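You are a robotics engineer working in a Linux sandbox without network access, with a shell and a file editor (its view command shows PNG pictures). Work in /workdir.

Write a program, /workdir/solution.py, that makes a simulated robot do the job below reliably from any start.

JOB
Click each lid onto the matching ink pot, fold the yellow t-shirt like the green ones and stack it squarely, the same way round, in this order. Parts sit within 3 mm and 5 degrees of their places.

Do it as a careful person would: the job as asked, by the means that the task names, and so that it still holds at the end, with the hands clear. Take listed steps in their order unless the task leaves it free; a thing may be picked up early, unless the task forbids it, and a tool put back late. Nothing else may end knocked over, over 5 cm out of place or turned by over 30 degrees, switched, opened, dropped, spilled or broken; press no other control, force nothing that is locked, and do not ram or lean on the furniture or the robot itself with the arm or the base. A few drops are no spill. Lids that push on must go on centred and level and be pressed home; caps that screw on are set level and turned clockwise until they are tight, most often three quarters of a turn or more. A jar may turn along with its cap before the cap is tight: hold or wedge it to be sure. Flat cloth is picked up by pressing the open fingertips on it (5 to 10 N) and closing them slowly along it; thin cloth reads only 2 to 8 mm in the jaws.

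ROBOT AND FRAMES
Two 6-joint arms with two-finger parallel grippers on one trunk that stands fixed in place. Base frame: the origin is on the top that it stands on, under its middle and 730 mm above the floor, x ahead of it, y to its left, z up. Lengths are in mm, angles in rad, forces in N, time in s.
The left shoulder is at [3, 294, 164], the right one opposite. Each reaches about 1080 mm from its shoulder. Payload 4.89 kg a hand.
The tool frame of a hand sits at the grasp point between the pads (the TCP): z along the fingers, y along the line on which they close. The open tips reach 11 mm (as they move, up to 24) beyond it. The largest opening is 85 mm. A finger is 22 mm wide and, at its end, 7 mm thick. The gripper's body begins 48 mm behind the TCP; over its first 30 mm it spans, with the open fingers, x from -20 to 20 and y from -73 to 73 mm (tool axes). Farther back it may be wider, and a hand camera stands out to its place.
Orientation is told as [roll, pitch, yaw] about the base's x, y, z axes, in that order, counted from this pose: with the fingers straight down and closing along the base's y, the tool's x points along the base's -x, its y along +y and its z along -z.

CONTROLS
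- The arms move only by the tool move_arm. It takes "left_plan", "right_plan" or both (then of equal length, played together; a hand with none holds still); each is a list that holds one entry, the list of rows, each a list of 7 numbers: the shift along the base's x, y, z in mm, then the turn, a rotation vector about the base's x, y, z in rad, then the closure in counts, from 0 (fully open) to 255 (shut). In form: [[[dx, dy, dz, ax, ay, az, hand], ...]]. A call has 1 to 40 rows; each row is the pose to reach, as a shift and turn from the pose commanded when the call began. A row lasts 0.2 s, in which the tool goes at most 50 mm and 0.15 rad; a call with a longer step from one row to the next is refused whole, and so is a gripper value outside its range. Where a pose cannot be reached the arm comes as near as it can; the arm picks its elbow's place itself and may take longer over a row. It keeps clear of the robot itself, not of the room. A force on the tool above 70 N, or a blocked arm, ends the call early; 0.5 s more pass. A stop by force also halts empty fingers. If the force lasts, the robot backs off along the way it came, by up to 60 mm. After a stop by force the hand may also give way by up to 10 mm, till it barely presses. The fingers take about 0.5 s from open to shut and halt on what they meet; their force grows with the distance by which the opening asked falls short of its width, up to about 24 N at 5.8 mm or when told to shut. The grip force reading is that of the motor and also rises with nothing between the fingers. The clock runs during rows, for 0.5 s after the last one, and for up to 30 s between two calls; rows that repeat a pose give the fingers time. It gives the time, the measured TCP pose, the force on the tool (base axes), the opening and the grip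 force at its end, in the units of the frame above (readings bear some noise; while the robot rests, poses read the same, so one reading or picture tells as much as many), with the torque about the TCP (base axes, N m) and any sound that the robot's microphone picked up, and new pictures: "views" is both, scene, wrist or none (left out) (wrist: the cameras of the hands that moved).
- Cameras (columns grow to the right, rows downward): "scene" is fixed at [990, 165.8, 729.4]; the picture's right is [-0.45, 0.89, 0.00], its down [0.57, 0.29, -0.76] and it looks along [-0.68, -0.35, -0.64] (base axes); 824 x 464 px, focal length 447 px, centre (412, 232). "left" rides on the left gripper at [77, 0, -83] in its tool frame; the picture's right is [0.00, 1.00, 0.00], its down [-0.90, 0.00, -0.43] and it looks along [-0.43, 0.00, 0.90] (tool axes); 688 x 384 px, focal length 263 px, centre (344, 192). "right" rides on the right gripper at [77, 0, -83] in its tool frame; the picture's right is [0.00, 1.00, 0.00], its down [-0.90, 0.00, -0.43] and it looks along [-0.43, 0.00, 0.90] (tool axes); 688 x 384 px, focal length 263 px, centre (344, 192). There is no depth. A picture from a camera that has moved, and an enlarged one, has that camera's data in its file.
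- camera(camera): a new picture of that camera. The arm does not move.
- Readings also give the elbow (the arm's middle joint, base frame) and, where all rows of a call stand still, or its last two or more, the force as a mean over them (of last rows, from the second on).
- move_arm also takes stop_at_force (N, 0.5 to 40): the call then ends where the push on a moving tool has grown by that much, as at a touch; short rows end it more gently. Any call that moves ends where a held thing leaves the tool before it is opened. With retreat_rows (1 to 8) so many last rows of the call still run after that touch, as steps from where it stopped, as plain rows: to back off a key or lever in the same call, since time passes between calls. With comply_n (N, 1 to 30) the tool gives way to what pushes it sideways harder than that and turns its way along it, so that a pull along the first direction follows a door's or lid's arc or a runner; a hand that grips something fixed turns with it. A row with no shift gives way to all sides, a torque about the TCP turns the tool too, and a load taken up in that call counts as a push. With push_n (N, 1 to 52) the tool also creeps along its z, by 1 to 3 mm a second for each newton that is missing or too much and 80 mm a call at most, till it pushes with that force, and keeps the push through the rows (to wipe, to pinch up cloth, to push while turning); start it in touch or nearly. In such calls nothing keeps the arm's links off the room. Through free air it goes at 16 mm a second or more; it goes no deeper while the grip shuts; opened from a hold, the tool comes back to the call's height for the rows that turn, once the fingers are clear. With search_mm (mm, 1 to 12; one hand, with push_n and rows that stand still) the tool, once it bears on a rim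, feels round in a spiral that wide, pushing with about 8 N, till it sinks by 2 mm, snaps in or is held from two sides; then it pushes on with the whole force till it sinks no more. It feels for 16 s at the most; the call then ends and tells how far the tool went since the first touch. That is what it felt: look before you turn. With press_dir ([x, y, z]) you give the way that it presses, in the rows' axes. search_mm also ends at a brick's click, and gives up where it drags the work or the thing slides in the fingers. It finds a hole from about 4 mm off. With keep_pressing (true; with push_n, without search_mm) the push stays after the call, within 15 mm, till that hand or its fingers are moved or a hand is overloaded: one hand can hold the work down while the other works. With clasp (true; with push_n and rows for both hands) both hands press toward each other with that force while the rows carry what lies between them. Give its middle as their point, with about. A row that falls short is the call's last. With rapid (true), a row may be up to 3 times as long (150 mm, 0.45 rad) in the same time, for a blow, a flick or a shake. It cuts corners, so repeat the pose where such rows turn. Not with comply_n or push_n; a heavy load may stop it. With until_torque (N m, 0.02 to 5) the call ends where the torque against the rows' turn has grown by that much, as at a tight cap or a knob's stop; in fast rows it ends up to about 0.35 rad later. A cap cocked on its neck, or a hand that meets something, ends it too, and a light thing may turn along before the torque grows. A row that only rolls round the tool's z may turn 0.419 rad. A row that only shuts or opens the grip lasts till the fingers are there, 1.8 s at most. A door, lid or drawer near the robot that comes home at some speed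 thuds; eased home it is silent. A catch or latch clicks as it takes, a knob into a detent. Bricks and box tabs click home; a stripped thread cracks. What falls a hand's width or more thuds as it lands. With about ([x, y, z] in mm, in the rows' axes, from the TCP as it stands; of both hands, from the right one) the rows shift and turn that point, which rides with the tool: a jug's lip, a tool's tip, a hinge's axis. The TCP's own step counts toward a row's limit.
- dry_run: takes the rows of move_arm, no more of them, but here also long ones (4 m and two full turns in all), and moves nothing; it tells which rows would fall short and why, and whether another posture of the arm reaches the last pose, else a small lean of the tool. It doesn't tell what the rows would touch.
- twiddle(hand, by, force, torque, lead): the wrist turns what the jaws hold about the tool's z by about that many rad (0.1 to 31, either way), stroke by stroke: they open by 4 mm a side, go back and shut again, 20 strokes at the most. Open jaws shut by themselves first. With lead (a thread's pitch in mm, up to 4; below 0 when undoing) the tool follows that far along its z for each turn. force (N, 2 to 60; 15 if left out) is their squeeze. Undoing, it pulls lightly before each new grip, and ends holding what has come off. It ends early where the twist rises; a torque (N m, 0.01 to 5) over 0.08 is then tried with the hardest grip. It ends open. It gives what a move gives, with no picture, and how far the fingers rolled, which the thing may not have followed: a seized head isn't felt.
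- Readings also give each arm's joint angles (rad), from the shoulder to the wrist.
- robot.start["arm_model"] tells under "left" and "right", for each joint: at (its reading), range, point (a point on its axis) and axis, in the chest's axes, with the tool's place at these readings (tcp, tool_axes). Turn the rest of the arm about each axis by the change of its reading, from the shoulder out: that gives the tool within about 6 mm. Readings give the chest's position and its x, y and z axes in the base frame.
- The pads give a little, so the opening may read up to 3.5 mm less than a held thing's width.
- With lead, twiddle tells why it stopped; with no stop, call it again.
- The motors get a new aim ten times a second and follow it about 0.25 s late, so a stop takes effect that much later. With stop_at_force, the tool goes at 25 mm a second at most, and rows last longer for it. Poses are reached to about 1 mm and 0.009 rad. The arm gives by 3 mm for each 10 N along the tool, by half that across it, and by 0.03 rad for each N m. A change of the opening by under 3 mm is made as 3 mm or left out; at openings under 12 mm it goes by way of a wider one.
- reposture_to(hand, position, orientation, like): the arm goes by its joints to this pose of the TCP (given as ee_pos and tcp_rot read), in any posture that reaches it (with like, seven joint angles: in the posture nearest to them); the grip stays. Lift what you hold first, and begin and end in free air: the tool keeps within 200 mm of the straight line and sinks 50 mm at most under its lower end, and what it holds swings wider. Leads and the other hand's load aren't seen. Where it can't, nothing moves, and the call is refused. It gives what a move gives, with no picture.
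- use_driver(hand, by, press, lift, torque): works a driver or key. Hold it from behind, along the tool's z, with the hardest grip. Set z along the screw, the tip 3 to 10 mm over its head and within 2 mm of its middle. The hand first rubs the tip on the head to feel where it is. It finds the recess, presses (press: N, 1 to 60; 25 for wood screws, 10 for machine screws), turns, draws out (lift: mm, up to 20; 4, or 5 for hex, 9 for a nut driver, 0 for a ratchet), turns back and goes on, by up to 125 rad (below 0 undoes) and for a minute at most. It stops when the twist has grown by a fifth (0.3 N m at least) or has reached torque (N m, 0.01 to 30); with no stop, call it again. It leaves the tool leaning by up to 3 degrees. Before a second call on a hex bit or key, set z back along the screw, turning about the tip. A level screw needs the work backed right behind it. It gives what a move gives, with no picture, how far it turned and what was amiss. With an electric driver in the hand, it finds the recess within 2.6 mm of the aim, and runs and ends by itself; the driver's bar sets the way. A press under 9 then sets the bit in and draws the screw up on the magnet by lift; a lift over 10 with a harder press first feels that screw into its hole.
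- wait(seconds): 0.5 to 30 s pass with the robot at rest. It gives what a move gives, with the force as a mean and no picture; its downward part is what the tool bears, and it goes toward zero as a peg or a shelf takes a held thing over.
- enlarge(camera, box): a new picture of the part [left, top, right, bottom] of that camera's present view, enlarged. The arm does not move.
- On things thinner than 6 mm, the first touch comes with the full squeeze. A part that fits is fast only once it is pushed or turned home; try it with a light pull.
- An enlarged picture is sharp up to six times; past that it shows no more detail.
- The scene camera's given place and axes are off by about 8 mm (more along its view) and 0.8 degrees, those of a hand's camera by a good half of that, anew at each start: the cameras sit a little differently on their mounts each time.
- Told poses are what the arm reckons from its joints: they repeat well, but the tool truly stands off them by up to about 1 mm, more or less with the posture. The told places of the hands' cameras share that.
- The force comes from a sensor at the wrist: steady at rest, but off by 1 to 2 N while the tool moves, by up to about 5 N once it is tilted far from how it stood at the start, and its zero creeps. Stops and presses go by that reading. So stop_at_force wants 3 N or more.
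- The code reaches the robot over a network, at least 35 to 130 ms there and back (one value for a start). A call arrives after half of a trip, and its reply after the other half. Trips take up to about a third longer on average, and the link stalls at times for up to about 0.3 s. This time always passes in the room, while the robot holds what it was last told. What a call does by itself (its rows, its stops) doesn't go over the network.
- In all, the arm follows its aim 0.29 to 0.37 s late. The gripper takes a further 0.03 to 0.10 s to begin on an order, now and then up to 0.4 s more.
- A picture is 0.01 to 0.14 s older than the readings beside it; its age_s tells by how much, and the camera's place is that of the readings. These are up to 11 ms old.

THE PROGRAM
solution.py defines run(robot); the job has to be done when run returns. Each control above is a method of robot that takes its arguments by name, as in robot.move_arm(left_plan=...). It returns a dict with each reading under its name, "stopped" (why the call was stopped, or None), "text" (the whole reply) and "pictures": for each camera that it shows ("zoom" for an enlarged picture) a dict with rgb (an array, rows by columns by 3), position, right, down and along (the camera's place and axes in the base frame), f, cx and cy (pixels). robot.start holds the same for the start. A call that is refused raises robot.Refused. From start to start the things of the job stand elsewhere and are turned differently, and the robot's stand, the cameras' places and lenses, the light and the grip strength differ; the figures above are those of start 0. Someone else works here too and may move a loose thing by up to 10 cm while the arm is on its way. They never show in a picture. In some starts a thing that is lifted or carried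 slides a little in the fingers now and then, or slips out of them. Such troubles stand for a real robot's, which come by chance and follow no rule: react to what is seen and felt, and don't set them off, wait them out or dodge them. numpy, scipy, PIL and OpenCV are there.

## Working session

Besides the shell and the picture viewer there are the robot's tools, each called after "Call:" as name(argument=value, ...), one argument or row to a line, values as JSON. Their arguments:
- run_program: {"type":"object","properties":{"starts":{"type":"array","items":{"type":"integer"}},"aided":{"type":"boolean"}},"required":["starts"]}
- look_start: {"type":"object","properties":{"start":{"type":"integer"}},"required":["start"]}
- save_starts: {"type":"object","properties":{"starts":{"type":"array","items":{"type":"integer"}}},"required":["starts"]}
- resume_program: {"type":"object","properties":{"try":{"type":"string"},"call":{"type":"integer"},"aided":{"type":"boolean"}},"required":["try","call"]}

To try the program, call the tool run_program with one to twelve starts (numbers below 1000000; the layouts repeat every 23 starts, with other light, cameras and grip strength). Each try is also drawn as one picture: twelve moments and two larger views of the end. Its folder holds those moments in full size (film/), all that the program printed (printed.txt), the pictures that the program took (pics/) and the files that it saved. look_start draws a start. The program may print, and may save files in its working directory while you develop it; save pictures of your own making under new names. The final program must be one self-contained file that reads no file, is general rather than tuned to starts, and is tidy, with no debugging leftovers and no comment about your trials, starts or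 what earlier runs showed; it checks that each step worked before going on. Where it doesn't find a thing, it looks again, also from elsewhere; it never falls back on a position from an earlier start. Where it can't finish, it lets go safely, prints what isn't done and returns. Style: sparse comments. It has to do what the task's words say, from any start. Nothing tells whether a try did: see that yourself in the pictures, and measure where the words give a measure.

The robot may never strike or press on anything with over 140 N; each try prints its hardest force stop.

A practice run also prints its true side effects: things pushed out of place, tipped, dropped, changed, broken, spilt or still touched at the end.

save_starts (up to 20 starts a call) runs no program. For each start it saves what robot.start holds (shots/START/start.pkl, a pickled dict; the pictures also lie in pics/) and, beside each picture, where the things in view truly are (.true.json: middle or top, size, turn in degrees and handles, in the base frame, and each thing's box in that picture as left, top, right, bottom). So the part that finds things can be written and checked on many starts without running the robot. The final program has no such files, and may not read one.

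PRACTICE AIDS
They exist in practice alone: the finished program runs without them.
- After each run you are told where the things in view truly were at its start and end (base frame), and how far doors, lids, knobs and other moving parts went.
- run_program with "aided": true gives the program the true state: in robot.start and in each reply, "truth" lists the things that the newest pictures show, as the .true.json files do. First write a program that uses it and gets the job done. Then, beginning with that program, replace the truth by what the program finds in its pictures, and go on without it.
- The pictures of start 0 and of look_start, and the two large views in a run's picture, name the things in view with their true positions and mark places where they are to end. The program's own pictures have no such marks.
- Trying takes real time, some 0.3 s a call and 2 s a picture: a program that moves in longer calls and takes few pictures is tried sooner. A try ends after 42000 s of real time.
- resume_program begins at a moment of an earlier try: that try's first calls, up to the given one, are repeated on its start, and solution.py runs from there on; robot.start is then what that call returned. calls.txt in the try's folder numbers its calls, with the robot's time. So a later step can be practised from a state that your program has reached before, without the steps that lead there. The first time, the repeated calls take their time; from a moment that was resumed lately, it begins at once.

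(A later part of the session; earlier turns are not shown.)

```bash
cd /workdir && cat src/g_job.py
```

```text
# ---------------------------------------------------------------- the shirt

FLAT = both_sides([*SHAPE, (0, HEM[1])])
HUNG = both_sides([(0, 0), (250, 0), (250, 45), (180, 75), (180, 400), (0, 400)])
HALF, PILE_TOP = 94.0, 42.0
LAND, SHORT, SPAN, TRIES, HEMEND, BITE, NECKEND, HANG = 8.0, 50.0, 425.0, 8, 40.0, 26.0, 20.0, False


def cheapest(choices, enough=1.5):
    """The best of some (extra cost, function that plans a pinch), which are tried in their order."""
    best, least = None, np.inf
    for extra, plan, *purpose in sorted(choices, key=lambda choice: choice[0]):
        if least < extra + enough or np.isinf(extra):
            break
        choice = plan()
        if choice.cost + extra < least:
            best, least = choice, choice.cost + extra
            best.purpose = purpose and purpose[0]
    return best, least


class Shirt:
    def __init__(self, arms, pots):
        self.arms, self.pots = arms, pots
        self.table = self.spot = self.held = self.fetched = None
        self.goals = []

    def plan(self, ways, shift=0.0, **options):
        return partial(pinch, self.arms, self.table.things(shift), *ways, **options)

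    def ready(self, choices):
        """Brings the hands over the cloth for the best of some pinches that they can do; gives that pinch or None."""
        for _ in range(4):
            grip, cost = cheapest(choices)
            say('ready', cost)  # dev
            if grip is None or grip.approach():
                return grip
        return None

    # looking

    def picture(self, spot, distance, radius, hands=HANDS):
        hand = self.arms.view(at(spot, 0), distance, hands, radius=radius) or "scene"
        pic = self.arms.picture(hand)
        return {**pic, "robot": robot_pixels(self.arms, hand, pic)}

    def look(self, distance=570, radius=230, z=5.0, tag=''):
        """The shirt's outline, seen whole if that can be done."""
        best = None
        for attempt in range(4):
            pic = self.picture(self.spot, distance + 40 * attempt, radius + 25 * attempt, HANDS[::1 if attempt % 2 else -1])
            shirt = find_shirt(pic, self.spot, z=z)
            devlook(self, tag, pic, shirt)  # dev
            if shirt is None:
                seen = find_shirt(self.arms.picture("scene"), self.table.axes.neck, 650, 15.0)
                self.spot = self.table.axes.spot(350 * (attempt - 1), -150) if seen is None else seen.middle
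                continue
            self.spot = shirt.middle
            best = shirt if best is None or shirt.cut < best.cut else best
            if best.cut < 25:
                break
        if best is None:
            raise Unfinished("the yellow shirt was not found")
        return best

    def look_pile(self, *spots):
        for spot in spots:
            for distance in (470, 540):
                pile = find_pile(self.picture(spot, distance, 150, HANDS[::-1]), spot, 330, PILE_TOP)
                devpile(self, pile)  # dev
                if pile is None:
                    break
                spot = pile.lie.neck
                if pile.cut < 25 and abs(pile.length - HEM[1] / 2) < 30 and abs(pile.width / 2 - HALF) < 20:
                    self.table.pile = pile
                    return pile
        raise Unfinished("the pile of green shirts was not found")

    def survey(self):
        scene = self.arms.picture("scene")
        mat = find_mat(scene)
        spots = [at(spot, 0) for spot in ((450, -250), (450, 200), (250, -600))]
        spot = mat.middle if mat else spots.pop(0)
        for _ in range(4):
            pic = self.picture(spot, 560, 270)
            mat = find_mat(pic, spot)
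            if mat and norm(mat.middle - spot) < 70:
                break
            spot = mat.middle if mat else spots.pop(0) if spots else spot
        else:
            raise Unfinished("the table could not be made out")
        self.table = table = Table(rectangle(mat.outline), self.pots)
        _, inner, outer = find_edges(pic, table.axes, table.width / 2)
        table.front = inner + np.clip(outer - inner, 10, 60)
        say('table', table.axes.neck, np.degrees(table.axes.angle), table.length, table.width, inner, outer)  # dev
        self.look_pile(*(table.axes.spot(*spot) for spot in ((-350, 90), (-350, -200), (0, 0), (350, 0))))
        seen = find_shirt(scene, table.axes.neck, 650, 30.0)
        self.spot = seen.middle if seen else table.axes.spot(-350, -200)
        self.choose_goals()

    def choose_goals(self):
        """Ranks the places at which the shirt could be folded."""
        table = self.table
        turns = np.radians([0, 7, 14, 21, -7])
        places = [(cost + 8 * abs(skew), goal) for skew in turns
                  for cost, goal in table.places(FLAT, both_sides([(200, 125), (135, 420)]), [np.pi - skew])[:2]]
        self.goals = sorted(((cost + self.fold_cost(goal), goal) for cost, goal in places), key=lambda goal: goal[0])
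        say('goals', [(round(c, 1), g.neck[:2], round(np.degrees(g.angle - table.axes.angle))) for c, g in self.goals])  # dev

    def fold_cost(self, lie):
        cost = cheapest(self.half_choices(lie, {1: HEM[1], -1: HEM[1]}, HALF))[1]
        for s in (-1, 1):
            if np.isfinite(cost):
                cost += cheapest(self.side_choices(lie, s, lie.spot(s * CUFF[0], CUFF[1]), lie.spot(s * HEM[0], HEM[1]), 14.0), 3)[1]
        return min(cost, 60)

    # spreading

    def fetch(self, shirt, tip, outward):
        """Draws one tip of a heap out toward the middle of the table."""
        radial = heading(tip - shirt.middle)
        goal = self.table.within_reach(tip, outward, shirt.middle)
        goal = goal + 20 * unit(self.table.axes.spot(100, 40) - goal)
        choices = []
        for skew in (0, 0.3, -0.3, 0.7, -0.7):
            first = radial - 1.13 + skew
            pick = tip - 12 * level(radial + 0.1) - 4 * level(first)
            near = pick + 0.15 * (goal - pick)
            via = (near + goal) / 2
            for base in BASES.values():
                via = via + max(0.0, 260 - norm((via - base)[:2])) * unit(at(via - base, 0))
            for share in (0.6, 0.2):
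                last = first + share * wrap(heading(goal - shirt.middle) - radial)
                way = [stop(pick, 0, first), stop(near, 64, first), stop(via, 80, (first + last) / 2), stop(goal, 12, last)]
                choices.append((8 * abs(skew) + 5 * (0.6 - share), self.plan([way], opening=30, sweep=0)))
        grip = self.ready(choices)
        if grip is None:
            raise Unfinished("the shirt is out of reach")
        if grip.take():
            grip.move(step=25)
            self.fetched = goal + 20 * unit(goal - shirt.middle)
            self.spot = (goal + shirt.middle) / 2
        grip.release(34)

    def hang_and_lay(self, grip, span, leeway=35.0):
        """Lifts, stretches the edge between the hands, and lays the cloth; true if that edge was as wide as thought."""
        fits = False
        if grip.take() and grip.move({h: way[1:4] for h, way in grip.ways.items()}):
            ways = grip.ways
            out = {h: np.r_[unit(ways[h][4, :2] - ways[OTHER[h]][4, :2]), 0, 0, 0] for h in HANDS}
            grip.move({h: [ways[h][4] + leeway * out[h]] for h in HANDS}, step=5, ramp=1, stop_at_force=3.5)
            width = norm(grip.tips("left") - grip.tips("right"))
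            say('span', width, span)  # dev
            devpeek(self, 'hang', (grip.tips("left") + grip.tips("right")) / 2 - 200 * Z)  # dev
            later = {h: ways[h][4:] + (width - 6 - span) / 2 * out[h] for h in HANDS}
            if grip.holding() and grip.move({h: way[:3] for h, way in later.items()}, step=18):
                fits = grip.move({h: way[3:] for h, way in later.items()}, step=20) and abs(width - span - 10) < leeway
            self.held = [at(grip.tips(h), 0) for h in HANDS]
            self.spot = at(np.mean([way[[1, -1], :2] for way in later.values()], (0, 1)), 0)
        grip.release()
        return fits

    def by_cuffs(self, picks, facing):
        """Lays the shirt on its front, its neck where it is to be, and draws out the rest by the hem."""
        choices = []
        for cost, goal in self.goals:
            end = goal.spot(-22, max(-40.0, goal.local(self.table.brink(goal, -50))[1]))
            choices += [(cost + 3 * abs(a) + 3 * abs(b), self.plan(lay_ways(picks, facing, end, goal.angle + np.pi, True, 325, 450, (a, b), SHORT),
                                                                 opening=34, sweep=0, inward=0.3), goal)
                        for a in (0, 0.6, -0.6) for b in (0, 0.7, -0.7)]
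        grip = self.ready(choices)
        if grip and self.hang_and_lay(grip, 450):
            goal = grip.purpose
            shirt = self.look(500, 200, tag='T')
            edge = shirt.outline * [1, 1, 0]
            across, down = goal.local(edge)
            across = across - goal.local(shirt.middle)[0]
            hem = {s: edge[np.argmax(s * across + 1.5 * down - 999 * (s * across > HEM[0] + 30))] for s in (1, -1)}
            if abs((hem[1] - hem[-1]) @ goal.left - 2 * HEM[0]) < 60:
                self.draw_back(goal, hem, min(260.0, down.min() + HEM[1] + 45 - goal.local((hem[1] + hem[-1]) / 2)[1]), 100)
        return bool(grip)

    def by_edge(self, picks, facing, over, span, leeway, **options):
        """Lays the shirt out by any two points, if it can toward where it is to be folded."""
        aside = self.table.places(HUNG, both_sides([(span / 2, 20), (span / 2, 380)]), np.arange(-4, 5) * 0.65)
        ends = [(cost, goal.spot(0, HEM[1] - 24), goal.angle) for cost, goal in self.goals if span < 300]
        ends += [(cost + 25 + 4 * abs(wrap(lie.angle - self.table.axes.angle)), lie.neck, lie.angle + np.pi) for cost, lie in aside]
        grip = self.ready([(cost, self.plan(lay_ways(picks, facing, end, angle, over, 415, span), inward=0.3, **options))
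                           for cost, end, angle in ends])
        if grip:
            self.hang_and_lay(grip, span, leeway)
        return bool(grip)

    def by_tips(self, shirt, attempt):
        """Takes a crumpled shirt by two of its tips, or first draws one of them out."""
        axes = self.table.axes
        tips = shirt.tips() or [(p, unit(p - shirt.middle), 0.1) for p in shirt.outline[::20]]
        fetched, held, self.fetched, self.held = self.fetched, self.held, None, None
        if fetched is not None or held:
            first = min(tips, key=lambda tip: norm(tip[0] - (held[attempt % 2] if held else fetched)))
            others = [tip for tip in tips if norm(tip[0] - first[0]) > 220]
            if others and held:
                normal = np.cross(Z, unit(held[0] - held[1]))
                second = max(others, key=lambda tip: abs((tip[0] - first[0]) @ normal) + 300 * tip[2])
                pair = sorted((first, second), key=lambda tip: -tip[0] @ (axes.left + 0.3 * axes.down))
                devpair(self, pair, attempt)  # dev
                picks = [tip - 20 * outward for tip, outward, _ in pair]
                if self.by_edge(picks, heading(picks[0] - picks[1]) - np.pi / 2, True, 380, 75, opening=46, sweep=0):
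                    return
            elif others:
                second = max(others, key=lambda tip: unit(tip[0] - first[0]) @ axes.down)
                devpair(self, (first, second), attempt)  # dev
                picks = [first[0] - 15 * first[1], second[0] - 24 * second[1]]
                if self.by_cuffs(picks, heading(picks[0] - picks[1]) - np.pi / 2):
                    return
        self.fetch(shirt, *max(tips, key=lambda tip: tip[0] @ (axes.left + 1.5 * axes.down))[:2])

    def drag(self, choices):
        grip = self.ready([(extra, self.plan(ways, inward=0.2, strict=1.0)) for extra, ways in choices])
        if grip:
            if grip.take():
                grip.move(step=16)
                self.spot = self.spot + 0.6 * at(np.mean([way[-1] - way[0] for way in grip.ways.values()], 0), 0)
            grip.release()
        return bool(grip)

    def draw_back(self, lie, hem, wanted, least):
        """Draws the shirt toward the robot by its hem, which unrolls what is turned under; true if there was room."""
        picks = np.array([hem[s] - 24 * s * lie.left - 24 * lie.down for s in (1, -1)])
        down = lie.local(picks)[1]
        even = picks + np.outer(down.mean() - down, lie.down) + np.outer([3, -3], lie.left)
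        say('draw', wanted, down)  # dev
        return self.drag([((wanted - d) / 5, drag_ways(picks, even + d * lie.down, -lie.down))
                          for d in np.arange(wanted, min(wanted, least) - 1, -20) if self.table.clearance(even + (d + 24) * lie.down).min() > -15])

    def draw_on(self, body, distance):
        """Draws the shirt away from the robot by its shoulders."""
        lie = body.lie
        across, down = lie.local(body.shirt.points * [1, 1, 0])
        picks = np.array([lie.spot(u, extent(down, across, u)[0] + 24) for u in (105, -105)])
        say('forward', distance)  # dev
        return self.drag([(extra, drag_ways(picks, picks - share * distance * lie.down, lie.down)) for extra, share in ((0, 1), (6, 0.7))])

    def smooth_sleeves(self, body):
        grip = self.ready([(0, self.plan(sleeve_ways(body.lie, body.cuff)))])
        if grip:
            if grip.take() and grip.move({h: way[1:2] for h, way in grip.ways.items()}):
                grip.move({h: way[2:] for h, way in grip.ways.items()}, step=8, ramp=1, stop_at_force=3.5)
            grip.release()

    def spread(self):
        """Lays the shirt out flat on its front, with its neck away from the robot."""
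        table, smoothed, drags = self.table, False, 0
        for attempt in range(TRIES):
            shirt = self.look(*((450, 170, 8.0) if self.fetched is not None else () if attempt else (420, 130, 12.0)), tag='spread')
            body = Body(shirt)
            lie = body.lie
            say('body', round(body.fit, 2), round(min(body.hidden, 999)), body.print, round(body.span), shirt.area, lie.neck[:2], round(np.degrees(wrap(lie.angle - table.axes.angle - np.pi))))  # dev
            if body.fit < 0.86:
                self.by_tips(shirt, attempt)
                continue
            self.fetched = None
            if body.print < 400 and body.hidden < 160 and abs(wrap(lie.angle - table.axes.angle - np.pi)) < 0.6 and drags < 5:
                ahead = table.front - 15 - table.axes.local(shirt.outline)[1].max()
                goal = min(self.goals, key=lambda goal: goal[0] + 60 * abs(wrap(goal[1].angle - lie.angle)))
                drags += 1
                if not body.flat:
                    wanted = 2 * body.hidden + 15
                    if self.draw_back(lie, body.hem, wanted, 0.6 * wanted if ahead > 50 else 30) or ahead > 30 and self.draw_on(body, min(ahead, wanted)):
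                        continue
                else:
                    behind = -lie.local(goal[1].neck)[1]
                    if abs(behind) > 20 and self.fold_cost(lie) > goal[0] + 6:
                        if self.draw_on(body, min(behind, ahead)) if behind > 0 else self.draw_back(lie, body.hem, -behind, 20):
                            continue
                    if body.span > SPAN or smoothed:
                        return body
                    self.smooth_sleeves(body)
                    smoothed = True
                    continue
            drags = 0
            if body.flat and body.print < 400 and self.by_cuffs([body.cuff[s] - 22 * s * lie.left for s in (1, -1)], lie.angle + np.pi):
                continue
            picks = [body.hem[s] - 18 * s * lie.left - 24 * lie.down for s in (1, -1)]
            if not self.by_edge(picks, lie.angle + np.pi, body.print > 400 or not body.flat, 284, 35):
                self.by_tips(shirt, attempt)
        raise Unfinished("the shirt could not be spread out")

    # folding

    def side_choices(self, lie, s, cuff, hem, z):
        return [(up / 30 + 2 * abs(a) + 2 * abs(b), self.plan(side_ways(lie, s, cuff, hem - up * lie.down, z, (a, b))))
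                for up in (0, 50, 100) for a in (0, 0.6, -0.6) for b in (0, 0.6, -0.6)]

    def half_choices(self, lie, ends, half):
        return [(slide / 30 + 3 * (scoop == 0), self.plan(half_ways(lie, ends, half, slide, scoop), opening=46, inward=0.3, strict=1.5))
                for slide in (0, 50) for scoop in (0.17, 0)]

    def fold_sides(self, body):
        lie = body.lie
        for k, s in enumerate((-1, 1)):
            for _ in range(3):
                grip = self.ready(self.side_choices(lie, s, body.cuff[s], body.hem[s], 12.0 + 6 * k))
                if grip is None:
                    raise Unfinished("a side of the shirt is out of reach")
                held = grip.take()
                if held:
                    grip.move(step=22)
                grip.release(floor=6)
                shirt = self.look(tag='side')
                edge = shirt.outline * [1, 1, 0]
                across, down = lie.local(edge)
                for side in (1, -1):
                    body.cuff[side] = edge[np.argmax(side * across - 0.25 * down - 999 * (down > 240))]
                    body.hem[side] = edge[np.argmax(side * across + down)]
                if held:
                    break
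        return shirt

    def fold_half(self, shirt, lie):
        for _ in range(3):
            lie, length, width = box_of(shirt, lie)
            lie = Lie(lie.spot(0, 8.0), lie.angle)
            across, down = lie.local(shirt.points * [1, 1, 0])
            ends = {s: down[np.abs(across - s * (width / 2 - 27)) < 8].max() for s in (1, -1)}
            say('strip', length, width, ends)  # dev
            grip = self.ready(self.half_choices(lie, ends, width / 2))
            if grip is None:
                raise Unfinished("the shirt's hem is out of reach")
            held = grip.take(9, 12)
            if held:
                grip.move({h: way[1:-3] for h, way in grip.ways.items()}, step=28)  # dev
                devpeek(self, 'halfway', (grip.tips('left') + grip.tips('right')) / 2 - 70 * Z, 150)  # dev
                grip.move({h: way[-3:] for h, way in grip.ways.items()}, step=28)
            grip.release(30, 13)
            if held:
                self.spot = lie.spot(0, 110.0)
                return lie
            shirt = self.look(tag='side')
        raise Unfinished("the shirt's hem could not be gripped")

    # stacking

    def shove_choices(self, start, toward, distance):
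        """Ways to slide the pile, from where its middle is, along one of its axes with the open fingertips."""
        pile, choices = self.table.pile, []
        face = start - ((pile.length if abs(toward @ pile.lie.down) > 0.7 else pile.width) / 2 + 6) * toward
        for flip, pitch in ((0, 0.12), (0, 0.3), (0, 0.55), (np.pi, 0.12), (np.pi, 0.3), (np.pi, 0.55), (np.pi, 0.8)):
            r = lean(tool(heading(toward) + flip), toward, pitch)
            p = face - 11 * (np.cos(pitch) + np.sin(pitch)) * toward + (5 + 11 * (np.cos(pitch) + np.sin(pitch))) * Z
            way = np.array([p + u * toward + z * Z for u, z in ((-30, 110), (-22, 0), (distance / 2, 0), (distance, 0), (distance - 25, 110))])
            for hand in HANDS:
                cost, parking = self.arms.rate(hand, way[None], r)
                choices.append((cost[0] + 6 * abs(pitch - 0.3) + flip / 3, hand, parking[0], way, r))
        return sorted((choice for choice in choices if np.isfinite(choice[0])), key=lambda choice: choice[0])

    def shove(self, shift):
        arms, pile = self.arms, self.table.pile
        toward, distance = unit(shift), norm(shift)
        if distance < 3:
            return
        for _, hand, parking, way, r in self.shove_choices(pile.lie.neck, toward, distance):
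            if arms.enter(hand, way[0], r, parking, 0.0) and arms.possible({hand: [(p, r, 0.0) for p in way[1:]]}):
                done = arms.go(hand, (way[1],), step=25) and arms.go(hand, (way[1] + 30 * toward,), step=8) and arms.go(hand, (way[3],), step=16)
                pile.lie = Lie(pile.lie.neck + max(0.0, distance + (arms.pos(hand) - way[3]) @ toward) * toward, pile.lie.angle)
                say('shove', hand, done, shift, arms.force(hand), odd(arms.last))  # dev
                arms.go(hand, (arms.pos(hand) - 22 * toward,), (arms.pos(hand) - 25 * toward + 110 * Z,), step=25)
                if done:
                    return
                break
        raise Unfinished("the pile could not be moved")

    def stack_plan(self, lie, length, half, shift=0.0):
        pile = self.table.pile
        goal = Lie(pile.lie.spot(0, 8 - (length + 8) / 2) + shift, pile.lie.angle)
        return self.plan(stack_ways(lie, length, half, goal, pile.top), shift, opening=BITE + 14, inward=0.2, strict=2)

    def bundle(self, lie, z=15.0, tag='half'):
        shirt = self.look(400, 150, z, tag=tag)
        lie, length, width = box_of(shirt, lie)
        say('bundle', length, width)  # dev
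        return shirt, Lie(lie.spot(0, 8.0), lie.angle), length - 8, width / 2

    def moves_of_pile(self, shirt, lie, length, half):
        """The two pushes, toward the robot and then sideways, that bring the pile within reach of both hands."""
        pile = self.table.pile
        side = pile.lie.left * np.sign((shirt.middle - pile.lie.neck) @ pile.lie.left)
        best, least = None, np.inf
        for extra, back, over in sorted((u / 130 + v / 70 + (v > 0), v, u) for u in (0, *range(60, 461, 20)) for v in range(0, 271, 30)):
            first, second = -back * pile.lie.down, over * side
            end = pile.lie.neck + first + second
            others = np.vstack([shirt.outline, BASES["right"] + 110 * RING])
            if extra + 1.5 > least or min(pile.distance(others - first - u * second).min() for u in (0, 0.5, 1)) < 12:
                continue
            cost = extra + self.stack_plan(lie, length, half, first + second + 14 * (pile.lie.down - side))().cost
            for start, shift in ((pile.lie.neck, first), (end - second, second), (end, -second), (end - second, -first)):
                if cost < least and norm(shift) > 0:
                    cost += min((choice[0] for choice in self.shove_choices(start, unit(shift), norm(shift))), default=np.inf) / 2
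            if cost < least:
                best, least = (first, second), cost
        say('moves', least, best)  # dev
        if best is None:
            raise Unfinished("both hands cannot reach the pile")
        return best

    def stack(self, lie):
        shirt, lie, length, half = self.bundle(lie)
        home = self.look_pile(self.table.pile.lie.neck).lie.neck
        for shift in self.moves_of_pile(shirt, lie, length, half):
            self.shove(shift)
        pile = self.look_pile(self.table.pile.lie.neck)
        grip = self.ready([(0, self.stack_plan(lie, length, half))])
        if grip and grip.take(9, 12):
            devpeek(self, 'bite', lie.spot(0, 150.), 150)  # dev
            grip.move({h: way[1:4] for h, way in grip.ways.items()}, step=22)
            devpeek(self, 'carry', (grip.tips('left') + grip.tips('right')) / 2 - 90 * Z, 170)  # dev
            grip.move({h: way[4:] for h, way in grip.ways.items()}, step=16)
            devtruth(self, 'laid')  # dev
        if grip is None:
            raise Unfinished('both hands cannot reach the pile')
        grip.release(30, pile.top)
        self.spot = pile.lie.neck
        self.bundle(pile.lie, pile.top + 15, 'end')
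        devtruth(self, 'brushed')  # dev
        for axis in (pile.lie.left, pile.lie.down):
            self.shove(((home - pile.lie.neck) @ axis) * axis)
        self.spot = pile.lie.neck
        self.bundle(pile.lie, pile.top + 15, 'end')
        devtruth(self, 'home')  # dev
        devpeek(self, 'end', pile.lie.neck + 50 * Z, 170)  # dev
```

```bash
cd /workdir && cat src/e_hands.py src/f_shirt.py
```

```text
# ---------------------------------------------------------------- handling cloth
# A stop on a hand's way is (x, y, z, facing, tilt): where the fingertips are, the direction along which they close,
# and how far the fingers point back against that direction.
# A style is (flip, pitch at the pinch, pitch afterwards, share of the tilt that is made).

LEANS = (0, -0.3, 0.3, -0.6, 0.6, -0.85, 0.85)
STYLES = np.array([(flip, a, b, share) for flip in (0, 1) for a in LEANS for b in LEANS for share in (1, 0.5, 0, -0.5)
                   if abs(a - b) < 0.7])


def stop(point, z, facing, tilt=0.0):
    return np.array([point[0], point[1], z, facing, tilt], float)


def arc(start, end, facing, rise, z, tilt):
    """The stops that take an edge over a crease."""
    return [stop(start + (end - start) * (1 - np.cos(np.pi * u)) / 2, rise * np.sin(np.pi * u) + z * u, facing, tilt * u)
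            for u in np.linspace(0, 1, 7)]


def along(stops, steps):
    return np.stack([np.interp(steps, np.arange(len(stops)), column) for column in np.transpose(stops)], 1)


def cloth_poses(stops, flip, pitch, share):
    """Tool poses for stops; a pitch above zero points the fingers to the right of the facing."""
    stops = np.asarray(stops, float)
    facing, tilt, pitch, flip = np.broadcast_arrays(stops[..., 3], stops[..., 4] * share, pitch, flip)
    euler = np.stack([-pitch, -tilt, facing - np.pi / 2], -1).reshape(-1, 3)
    r = Rotation.from_euler("yxz", euler).as_matrix().reshape(facing.shape + (3, 3)) @ DOWN
    corner = np.clip(pitch / 0.3, -1, 1)[..., None] * 6 * r[..., 0]
    p = stops[..., :3] - TIP_SHUT * r[..., 2] - corner + 5 * np.abs(np.sin(pitch))[..., None] * Z
    return p, r * np.where(flip[..., None, None] > 0, [-1.0, -1.0, 1.0], 1.0)


def jaw_shift(r, facing, width, sweep):
    """How a hand has to stand off when open, so that its lower tip keeps its height and, with sweep, one tip its place."""
    shorter = (TIP_SHUT + 32.4 - np.sqrt(57 ** 2 - (width / 2 - 6) ** 2)) * r[:, 2]
    ahead = width / 2 * r[:, 1] * np.sign(r[:, 1] @ level(facing))
    return at(shorter - sweep * ahead, shorter[2] + abs(ahead[2]))


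def style_costs(hand, stops, inward, strict, things):
    """For each style, the joint angles along a way that begins with a pinch, and what it costs."""
    steps = np.arange(0, len(stops) - 0.9, 0.5)
    pitch = STYLES[:, 1:2] + (STYLES[:, 2:3] - STYLES[:, 1:2]) * np.clip((steps - 1) / min(3, len(stops) - 3), 0, 1)
    share = 1 + (STYLES[:, 3:] - 1) * np.clip(steps - 1, 0, 1)
    q = joints(hand, *cloth_poses(along(stops, steps), STYLES[:, :1], pitch, share))
    wish = 4 * STYLES[:, 1] ** 2 + 2 * (STYLES[:, 2] - inward) ** 2 + strict * (1 - STYLES[:, 3]) ** 2
    cost = np.full(len(STYLES), np.inf)
    fit = (np.nan_to_num(np.abs(np.diff(q, axis=1)).max((1, 2)), nan=9) < 2.2) & (wish < 12)
    fit &= (np.minimum(q - LIMITS[0], LIMITS[1] - q) > -0.02).all((1, 2))
    if fit.any():
        rows = q[fit].reshape(-1, 6)
        spare = np.minimum(room(hand, rows), gaps(part(limbs(hand, rows)[2], slice(4, -1)), things).min((1, 2)) - 4)
        spare = spare.reshape(fit.sum(), -1).min(1)
        cost[fit] = np.where(spare > -4, (np.maximum(20 - spare, 0) / 12) ** 2, np.inf)
    return q, cost + wish


class Pinch:
    """One or both hands on the cloth, from the choice of their postures to letting go."""

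    def __init__(self, arms, ways, things, opening=38.0, sweep=1.0, inward=0.0, strict=2.0, slide=40.0):
        self.arms, self.ways, self.hands = arms, {h: np.array(way) for h, way in ways.items()}, list(ways)
        self.opening, self.sweep, self.slide = opening, sweep, slide
        self.cost, self.style, self.parking, self.now, self.gone = np.inf, {}, None, {}, 0
        found = {}
        for hand, way in self.ways.items():
            toward = self.ways.get(OTHER[hand], way)[-1, :2] - way[-1, :2]
            above = way[0] + [*(-sweep * opening / 2 * level(way[0, 3])[:2]), 80, 0, 0]
            after = way[-1] + [*(1.2 * slide * np.sign(way[-1, 4]) * level(way[-1, 3])[:2]), 80, 0, 0]
            side = np.sign(toward @ level(way[-1, 3] - np.pi / 2)[:2])
            q, cost = style_costs(hand, np.vstack([above, way, after]), inward * side, strict, things)
            for angles in (angles for which, angles in arms.refused if which == hand):
                cost = cost + 5 * np.exp(-(np.nan_to_num(norm(q - angles), nan=9).min(1) / 0.25) ** 2)
            cost = cost + 0.05 * np.nan_to_num(np.abs(q[:, 0] - arms.angles(hand)).sum(1))
            found[hand] = [(cost[k], k, q[k]) for k in np.argsort(cost)[:36] if np.isfinite(cost[k])]
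            if not found[hand]:
                return
        hand, other = self.hands[0], OTHER[self.hands[0]]
        partners = found.get(other, [(0, None, arms.angles(other))] + [(0.4, a, parked(a)) for a in PARKING])
        first = [(cost, k, part(limbs(hand, q)[2], slice(1, None))) for cost, k, q in found[hand]]
        second = [(cost, k, limbs(other, q)[2]) for cost, k, q in partners]
        for (a, k, body), (b, j, beside) in sorted(((a, b) for a in first for b in second), key=lambda ab: ab[0][0] + ab[1][0]):
            if a + b >= self.cost:
                break
            spare = gaps(body, beside).min() - 24
            cost = a + b + (max(20 - spare, 0) / 12) ** 2
            if spare > -4 and cost < self.cost:
                self.cost, self.style = cost, {hand: STYLES[k]}
                if other in ways:
                    self.style[other] = STYLES[j]
                else:
                    self.parking = j

    def poses(self, hand, stops, gone):
        flip, pitch, later, share = self.style[hand]
        pitch = pitch + (later - pitch) * np.clip(gone / min(3, len(self.ways[hand]) - 1), 0, 1)
        return cloth_poses(stops, flip, pitch, 1 + (share - 1) * np.clip(gone, 0, 1))

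    def opened(self, hand, width):
        p, r = self.poses(hand, self.ways[hand][0], 0)
        return p + jaw_shift(r, self.ways[hand][0, 3], width, self.sweep), r, counts(width)

    def approach(self):
        """Brings the open hands over their places; true if the arms can go the whole way from there."""
        arms = self.arms
        low = {h: self.opened(h, self.opening) for h in self.hands}
        above = {h: (p + 75 * Z, r, grip) for h, (p, r, grip) in low.items()}
        if self.parking is not None:
            spot, axes, _ = limbs(OTHER[self.hands[0]], parked(self.parking))
            above[OTHER[self.hands[0]]] = (spot[0], axes[0], None)
        if not arms.travel_both(above):
            return False
        steps = np.arange(0, len(self.ways[self.hands[0]]) - 0.9, 0.5)
        return arms.possible({h: [low[h], *((*pose, 255.0) for pose in zip(*self.poses(h, along(way, steps), steps)))]
                              for h, way in self.ways.items()})

    def take(self, push=7.0, depth=8.0):
        """Presses the open fingertips on the cloth and shuts them along it; true if every hand holds some."""
        arms = self.arms
        widths = np.r_[self.opening, np.linspace(self.opening, 0, int(np.ceil(self.opening / 11)) + 1), 0]
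        rows = {h: [self.opened(h, width) for width in widths] for h in self.hands}
        self.now = {h: self.ways[h][0] for h in self.hands}
        if arms.follow(arms.route({h: [(rows[h][0][0] + (depth + z) * Z,) for z in (18, 0)] for h in self.hands}, 30)):
            grips = [counts(self.opening)] + [grip for *_, grip in rows[self.hands[0]]]
            arms.follow({h: [(p + depth * Z, r, grip) for (p, r, _), grip in zip(path, grips)] for h, path in rows.items()},
                        push_n=push, press_dir=[0.0, 0.0, -1.0])
        say('pinch', {h: (self.style[h], self.tips(h), arms.width(h)) for h in self.hands}, odd(arms.last))  # dev
        return self.holding()

    def holding(self):
        return all(1.0 < self.arms.width(h) < 30 and self.arms.grip[h] > 250 for h in self.hands)

    def move(self, ways=None, step=40.0, ramp=3, **options):
        """Goes through stops, by default the planned ones, easing in and out; true if the cloth is still held."""
        ways = {h: np.vstack([self.now[h], self.ways[h][1:] if ways is None else ways[h]]) for h in self.hands}
        count = len(ways[self.hands[0]])
        fine = np.linspace(0, count - 1, 8 * count - 7)
        legs = []
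        for hand, way in ways.items():
            p, r = self.poses(hand, along(way, fine), self.gone + fine)
            legs += [norm(np.diff(p, axis=0)) / step, norm(rotvec(r[1:] @ r[:-1].transpose(0, 2, 1))) / 0.135]
        clock = np.r_[0, np.cumsum(np.max(legs, 0) + 1e-6)]
        n = 1
        while (pace := np.minimum(np.minimum(np.arange(n) + 1, n - np.arange(n)) / ramp, 1)).sum() < clock[-1]:
            n += 1
        steps = np.interp(np.cumsum(pace) / pace.sum() * clock[-1], clock, fine)
        rows = {h: [(*pose, 255.0) for pose in zip(*self.poses(h, along(way, steps), self.gone + steps))] for h, way in ways.items()}
        lead = self.arms.route({h: [path[0]] for h, path in rows.items()})
        done = self.arms.follow({h: lead[h] + path[1:] for h, path in rows.items()}, **options)
        self.gone += count - 1
        self.now = {h: way[-1] if done else stop(self.tips(h), self.tips(h)[2], *way[-1, 3:]) for h, way in ways.items()}
        say('move', done, {h: (self.tips(h), self.arms.width(h), self.arms.force(h)) for h in self.hands}, odd(self.arms.last))  # dev
        return done and self.holding()

    def tips(self, hand):
        p, r = self.arms.pose(hand)
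        flip, _, pitch, _ = self.style[hand]
        return p + TIP_SHUT * r[:, 2] + (1 - 2 * flip) * np.clip(pitch / 0.3, -1, 1) * 6 * r[:, 0]

    def release(self, opening=26.0, floor=0.0):
        """Opens, and draws the lower finger out from under the cloth."""
        arms, ways = self.arms, {}
        for hand, (*_, facing, tilt) in self.now.items():
            p, r = arms.aim[hand]
            low = (p + TIP_SHUT * r[:, 2])[2] - (opening / 2 + 7) * abs(r[2, 1]) - 11 * abs(r[2, 0])
            p = p + max(0.0, floor + 2 - low) * Z
            away = self.slide * np.sign(tilt) * level(facing)
            ways[hand] = [(p, r, counts(opening)), (p, r), (p + away + 0.15 * self.slide * Z, r), (p + away + 70 * Z, r)]
        if ways:
            arms.follow(arms.route(ways, 25))
        self.now = {}

    def brush(self, opening=30.0, length=55.0):
        """Opens, and strokes the pinched edge outward."""
        ways = {}
        for hand, (*_, facing, _) in self.now.items():
            p, r = self.arms.aim[hand]
            p, away = p + jaw_shift(r, facing, opening, -1), length * level(facing)
            ways[hand] = [(p, r, counts(opening)), (p, r), (p + away, r), (p + 1.1 * away + 70 * Z, r)]
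        self.arms.follow(self.arms.route(ways, 11))
        self.now = {}


def pinch(arms, things, *ways, **options):
    """The better way to share one or two ways between the hands."""
    orders = [(h,) for h in HANDS] if len(ways) == 1 else [HANDS, HANDS[::-1]]
    return min((Pinch(arms, dict(zip(order, ways)), things, **options) for order in orders), key=lambda choice: choice.cost)


# ---------------------------------------------------------------- the shirt's ways

def lay_ways(picks, facing, end, angle, over, hang, span, skews=(0, 0), short=0.0):
    """Two hands' stops that lift the cloth by two points and draw it out over the table toward an end.

    With over, the hands go on across where the cloth lay. With short, they come down so much sooner and more steeply."""
    d, middle = level(angle), at(np.mean(picks, 0), 0)
    later = facing + wrap(angle + np.pi * (not over) - facing)
    apart = min(norm(picks[0] - picks[1]) / 2, span / 2 - 40)
    run = hang + 55 - short
    ways = []
    for pick, skew in zip(picks, skews):
        side, sign = np.sign((pick - middle) @ level(facing + np.pi / 2)), 1 if over else -1
        first, across = side * level(facing + np.pi / 2), side * level(later + np.pi / 2)
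        mid = (facing + later) / 2
        ways.append([stop(pick, 0, facing + skew), stop((pick + middle + apart * first) / 2, 0.45 * hang, facing + skew / 2),
                     stop((middle + end - run * d) / 2 + side * apart * level(mid + np.pi / 2), hang + 20, mid, 0.15 * sign),
                     stop(end - run * d + apart * across, hang + 30, later, 0.3 * sign),
                     *(stop(end + (s - run) * d + span / 2 * across, z, later, t * sign) for s, z, t in
                       ((0, hang + 30, 0.3), (35, hang - 5, 0.3), (110, hang - 55, 0.3), (hang - 75, 145, 0.3), (run, 12, 0.6)))])
    return ways


def drag_ways(picks, ends, inward):
    """Stops that draw the cloth over the table by an edge."""
    return [[stop(pick + u * (end - pick), z, heading(inward), t) for u, z, t in ((0, 0, 0), (0.1, 16, -0.2), (0.8, 16, -0.4), (1, 8, -0.6))]
            for pick, end in zip(picks, ends)]


def sleeve_ways(lie, cuffs):
    """Stops that draw both sleeves out flat."""
    ways = []
    for s in (1, -1):
        facing = heading(-s * lie.left)
        start, end = (p - 28 * s * lie.left + 10 * lie.down for p in (cuffs[s], lie.spot(s * CUFF[0], CUFF[1])))
        ways.append([stop(start, 0, facing), stop(start, 12, facing, -0.15), stop(end, 8, facing, -0.45)])
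    return ways


def side_ways(lie, s, cuff, hem, z, skews=(0, 0)):
    """Stops that fold one side in."""
    ways = []
    for p, height, skew in zip((cuff - 32 * s * lie.left + 10 * lie.down, hem - 26 * s * lie.left - 16 * lie.down), (z, 11.0), skews):
        reach = s * lie.local(p)[0] - HALF
        way = np.array(arc(p, p - (2 * reach - 2) * s * lie.left, heading(-s * lie.left), 0.75 * reach + 6, height, 0.6))
        ways.append(way + np.outer(np.linspace(skew, 0.6 * skew, len(way)), [0, 0, 0, 1, 0]))
    return ways


def half_ways(lie, ends, half, slide, scoop):
    """Stops that take the strip by its hem, draw it on by some mm, and bring the hem to the shoulders."""
    ways = []
    for s in (1, -1):
        pick, start, end = (lie.spot(s * (half - 22), down) for down in (ends[s] - 32, ends[s] - 32 + slide, HEMEND + slide))
        way = arc(start, end, lie.angle + np.pi, 135, 26, 0.6)
        ways.append([stop(pick, 0, way[0][3], -scoop), *[way[0] + [0, 0, 14, 0, 0]] * (slide > 0), *way[1:]])
    return ways


def neck_ways(lie, length, half):
    """Stops that take the strip by its shoulders and bring them to its hem."""
    return [arc(lie.spot(s * (half - 24), 34.0), lie.spot(s * (half - 24), length - NECKEND), lie.angle, 135, 24, 0.6) - [[0, 0, 0, 0, 0.17]] * np.eye(7, 1)
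            for s in (1, -1)]


def stack_ways(lie, length, half, goal, top):
    """Stops that take the folded shirt by its fold and draw it up on the pile, its neck to come where some axes begin."""
    over = lie.down @ goal.down < 0
    hang, facing, sign, ways = length + 12 - BITE, lie.angle + np.pi, 1 if over else -1, []
    later = facing + wrap(goal.angle + np.pi * (not over) - facing)
    for s in (1, -1):
        pick = lie.spot(s * (half - 25), length - BITE)
        end = goal.spot(-sign * s * (half - 25), length - BITE + LAND)
        if over or HANG:
            rise = [(pick - 0.25 * hang * lie.down, 0.62 * hang, facing, 0), (pick - 0.7 * hang * lie.down, hang + top + 15, facing, 0),
                    (end - (hang + 30) * goal.down, hang + top + 15, later, 0), (end - (hang + 30) * goal.down, top + hang - 20, later, 0.1 * sign),
                    (end - (hang - 55) * goal.down, top + hang - 30, later, 0.25 * sign)]
        else:
            rise = [(pick + 10 * lie.down, top + 25, facing, -0.2), (end - 0.7 * hang * goal.down, top + 0.55 * hang, later, -0.3)]
        ways.append([stop(pick, 0, facing, -0.12), *(stop(*args) for args in rise),
                     stop(end - 0.38 * hang * goal.down, top + 0.5 * hang, later, 0.4 * sign),
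                     stop(end - 20 * goal.down, top + 26, later, 0.6 * sign), stop(end, top + 13, later, 0.6 * sign)])
    return ways


class Table:
    """Where cloth may lie: on and behind the mat, clear of the pile, the pots and the robot."""

    def __init__(self, mat, pots):
        middle, angle, self.length, self.width = mat
        angle += np.pi / 2 if level(angle + np.pi / 2) @ (middle - BASES["right"] / 2) > 0 else -np.pi / 2
        self.axes, self.pots, self.front, self.pile = Lie(middle, angle), np.array(pots).reshape(-1, 3), self.width / 2, None

    def things(self, shift=0.0):
        """The pots and the pile, this perhaps shifted, as capsules."""
        pile, z = self.pile, self.pile.top / 2
        across = np.linspace(-1, 1, 5) * (pile.width / 2 - z + 5)
        ends = [np.vstack([pile.lie.spot(across, 0 * across + s * (pile.length / 2 - z + 7)) + shift + z * Z,
                           self.pots * [1, 1, 0] + (21 + s) * Z]) for s in (1, -1)]
        return *ends, np.r_[[z] * 5, [22.0] * len(self.pots)]

    def clearance(self, points):
        across, ahead = self.axes.local(points)
        spare = [self.front - 8 - ahead, ahead + self.width / 2 + 260, self.length / 2 + 35 - across, self.length / 2 + 60 + across,
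                 self.pile.distance(points) - 20, norm(points[..., :2]) - 75]
        spare += [norm((points - base)[..., :2]) - 100 for base in BASES.values()]
        spare += [norm((points - pot)[..., :2]) - 50 for pot in self.pots]
        return np.min(spare, 0)

    def places(self, shape, grips, turns):
        """Lies in which a shape is clear and both arms are likely to reach some points, the best first."""
        offsets = np.stack(np.meshgrid(np.arange(-160, 181, 10.0), np.arange(-260, 121, 10.0)), -1).reshape(-1, 2)
        middles = self.axes.spot(*offsets.T)
        found = []
        for angle in self.axes.angle + np.array(turns):
            lie = Lie(-shape[:, 1].mean() * level(angle), angle)
            spare = self.clearance(middles[:, None] + lie.spot(*shape.T)).min(1)
            points = (middles[:, None] + lie.spot(*grips.T))[..., :2]
            reach = np.stack([norm(points - base[:2]) for base in BASES.values()] + [norm(points) + 60])
            cost = (np.maximum(20 - spare, 0) / 18) ** 2 + ((np.maximum(360 - reach, 0) / 110) ** 2).sum(0).max(1)
            cost += ((np.maximum(reach[:2] - 780, 0) / 160) ** 2).sum(0).max(1)
            cost[spare < -2] = np.inf
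            for _ in range(3):
                k = cost.argmin()
                if np.isfinite(cost[k]):
                    found.append((cost[k], Lie(middles[k] + lie.neck, angle)))
                cost[norm(middles - middles[k]) < 45] = np.inf
        return sorted(found, key=lambda place: place[0])

    def within_reach(self, tip, outward, middle):
        """A free spot that both hands reach, to which a short drag draws a tip out of a heap."""
        spots = self.axes.spot(*np.mgrid[-400:400:10.0, -400:300:10.0].reshape(2, -1))
        reach = [norm((spots - base)[:, :2]) for base in BASES.values()]
        excess = np.max([np.max(reach, 0) - 880, 310 - np.min(reach, 0), 60 - self.clearance(spots), 290 - norm(spots - middle)], 0)
        return spots[np.argmin(norm(spots - tip - 60 * outward) + 5 * np.maximum(excess, 0))]

    def brink(self, lie, beyond):
        """Where the middle line of some axes passes the table's edge by so many mm."""
        return lie.spot(0, (self.front + beyond - self.axes.local(lie.neck)[1]) / (lie.down @ self.axes.down))


def both_sides(points):
    points = along(np.array(points, float), np.arange(0, len(points) - 0.9, 1 / 3))
    return np.vstack([points, points * [-1, 1]])
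```

Call:
resume_program(
  try="033_start25",
  call=57,
  aided=true,
)

```text
start 25: the program ran to its end; ended at 233 s after 36 calls; force stops 0; side effects: fern pile was pushed out of place; picture: runs/034_start25/film.png
truly, at the start (base frame, mm): ink pot strip middle [571.0, 111.0, 21.0], turned 107.0 degrees; green pot lid middle [486.0, 173.0, 11.0], turned 107.0 degrees; blue pot lid middle [697.0, 220.0, 11.0], turned -17.0 degrees; red pot lid middle [426.0, 154.0, 11.0], turned 107.0 degrees; purple pot lid middle [607.0, 210.0, 11.0], turned 107.0 degrees; black pot lid middle [547.0, 191.0, 11.0], turned 107.0 degrees; yellow t-shirt middle [323.0, -590.0, 33.0], its own corners (two of the hem, then the upper outer ends) [[276.0, -573.0, 1.0], [342.0, -577.0, 1.0], [409.0, -574.0, 1.0], [258.0, -628.0, 1.0]], the middle of its top edge [367.0, -587.0, 39.0], 18% lying open; inking mat middle [559.0, 151.0, 3.0], turned 107.0 degrees; folded green t-shirt middle [611.0, -579.0, 31.0], turned 93.0 degrees; folded green t-shirt middle [612.0, -584.0, 10.0], turned 90.0 degrees
truly, at the end (base frame, mm): ink pot strip middle [571.0, 111.0, 21.0], turned 107.0 degrees; green pot lid middle [486.0, 173.0, 11.0], turned 107.0 degrees; blue pot lid middle [697.0, 220.0, 11.0], turned -17.0 degrees; red pot lid middle [426.0, 154.0, 11.0], turned 107.0 degrees; purple pot lid middle [607.0, 210.0, 11.0], turned 107.0 degrees; black pot lid middle [547.0, 191.0, 11.0], turned 107.0 degrees; yellow t-shirt middle [624.0, -175.0, 13.0], its own corners (two of the hem, then the upper outer ends) [[735.0, -232.0, 12.0], [712.0, -86.0, 21.0], [645.0, -177.0, 15.0], [639.0, -131.0, 22.0]], the middle of its top edge [738.0, -174.0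, 2.0], 27% lying open; folded green t-shirt middle [602.0, -399.0, 31.0], turned 93.0 degrees; folded green t-shirt middle [603.0, -402.0, 10.0], turned 90.0 degrees
```

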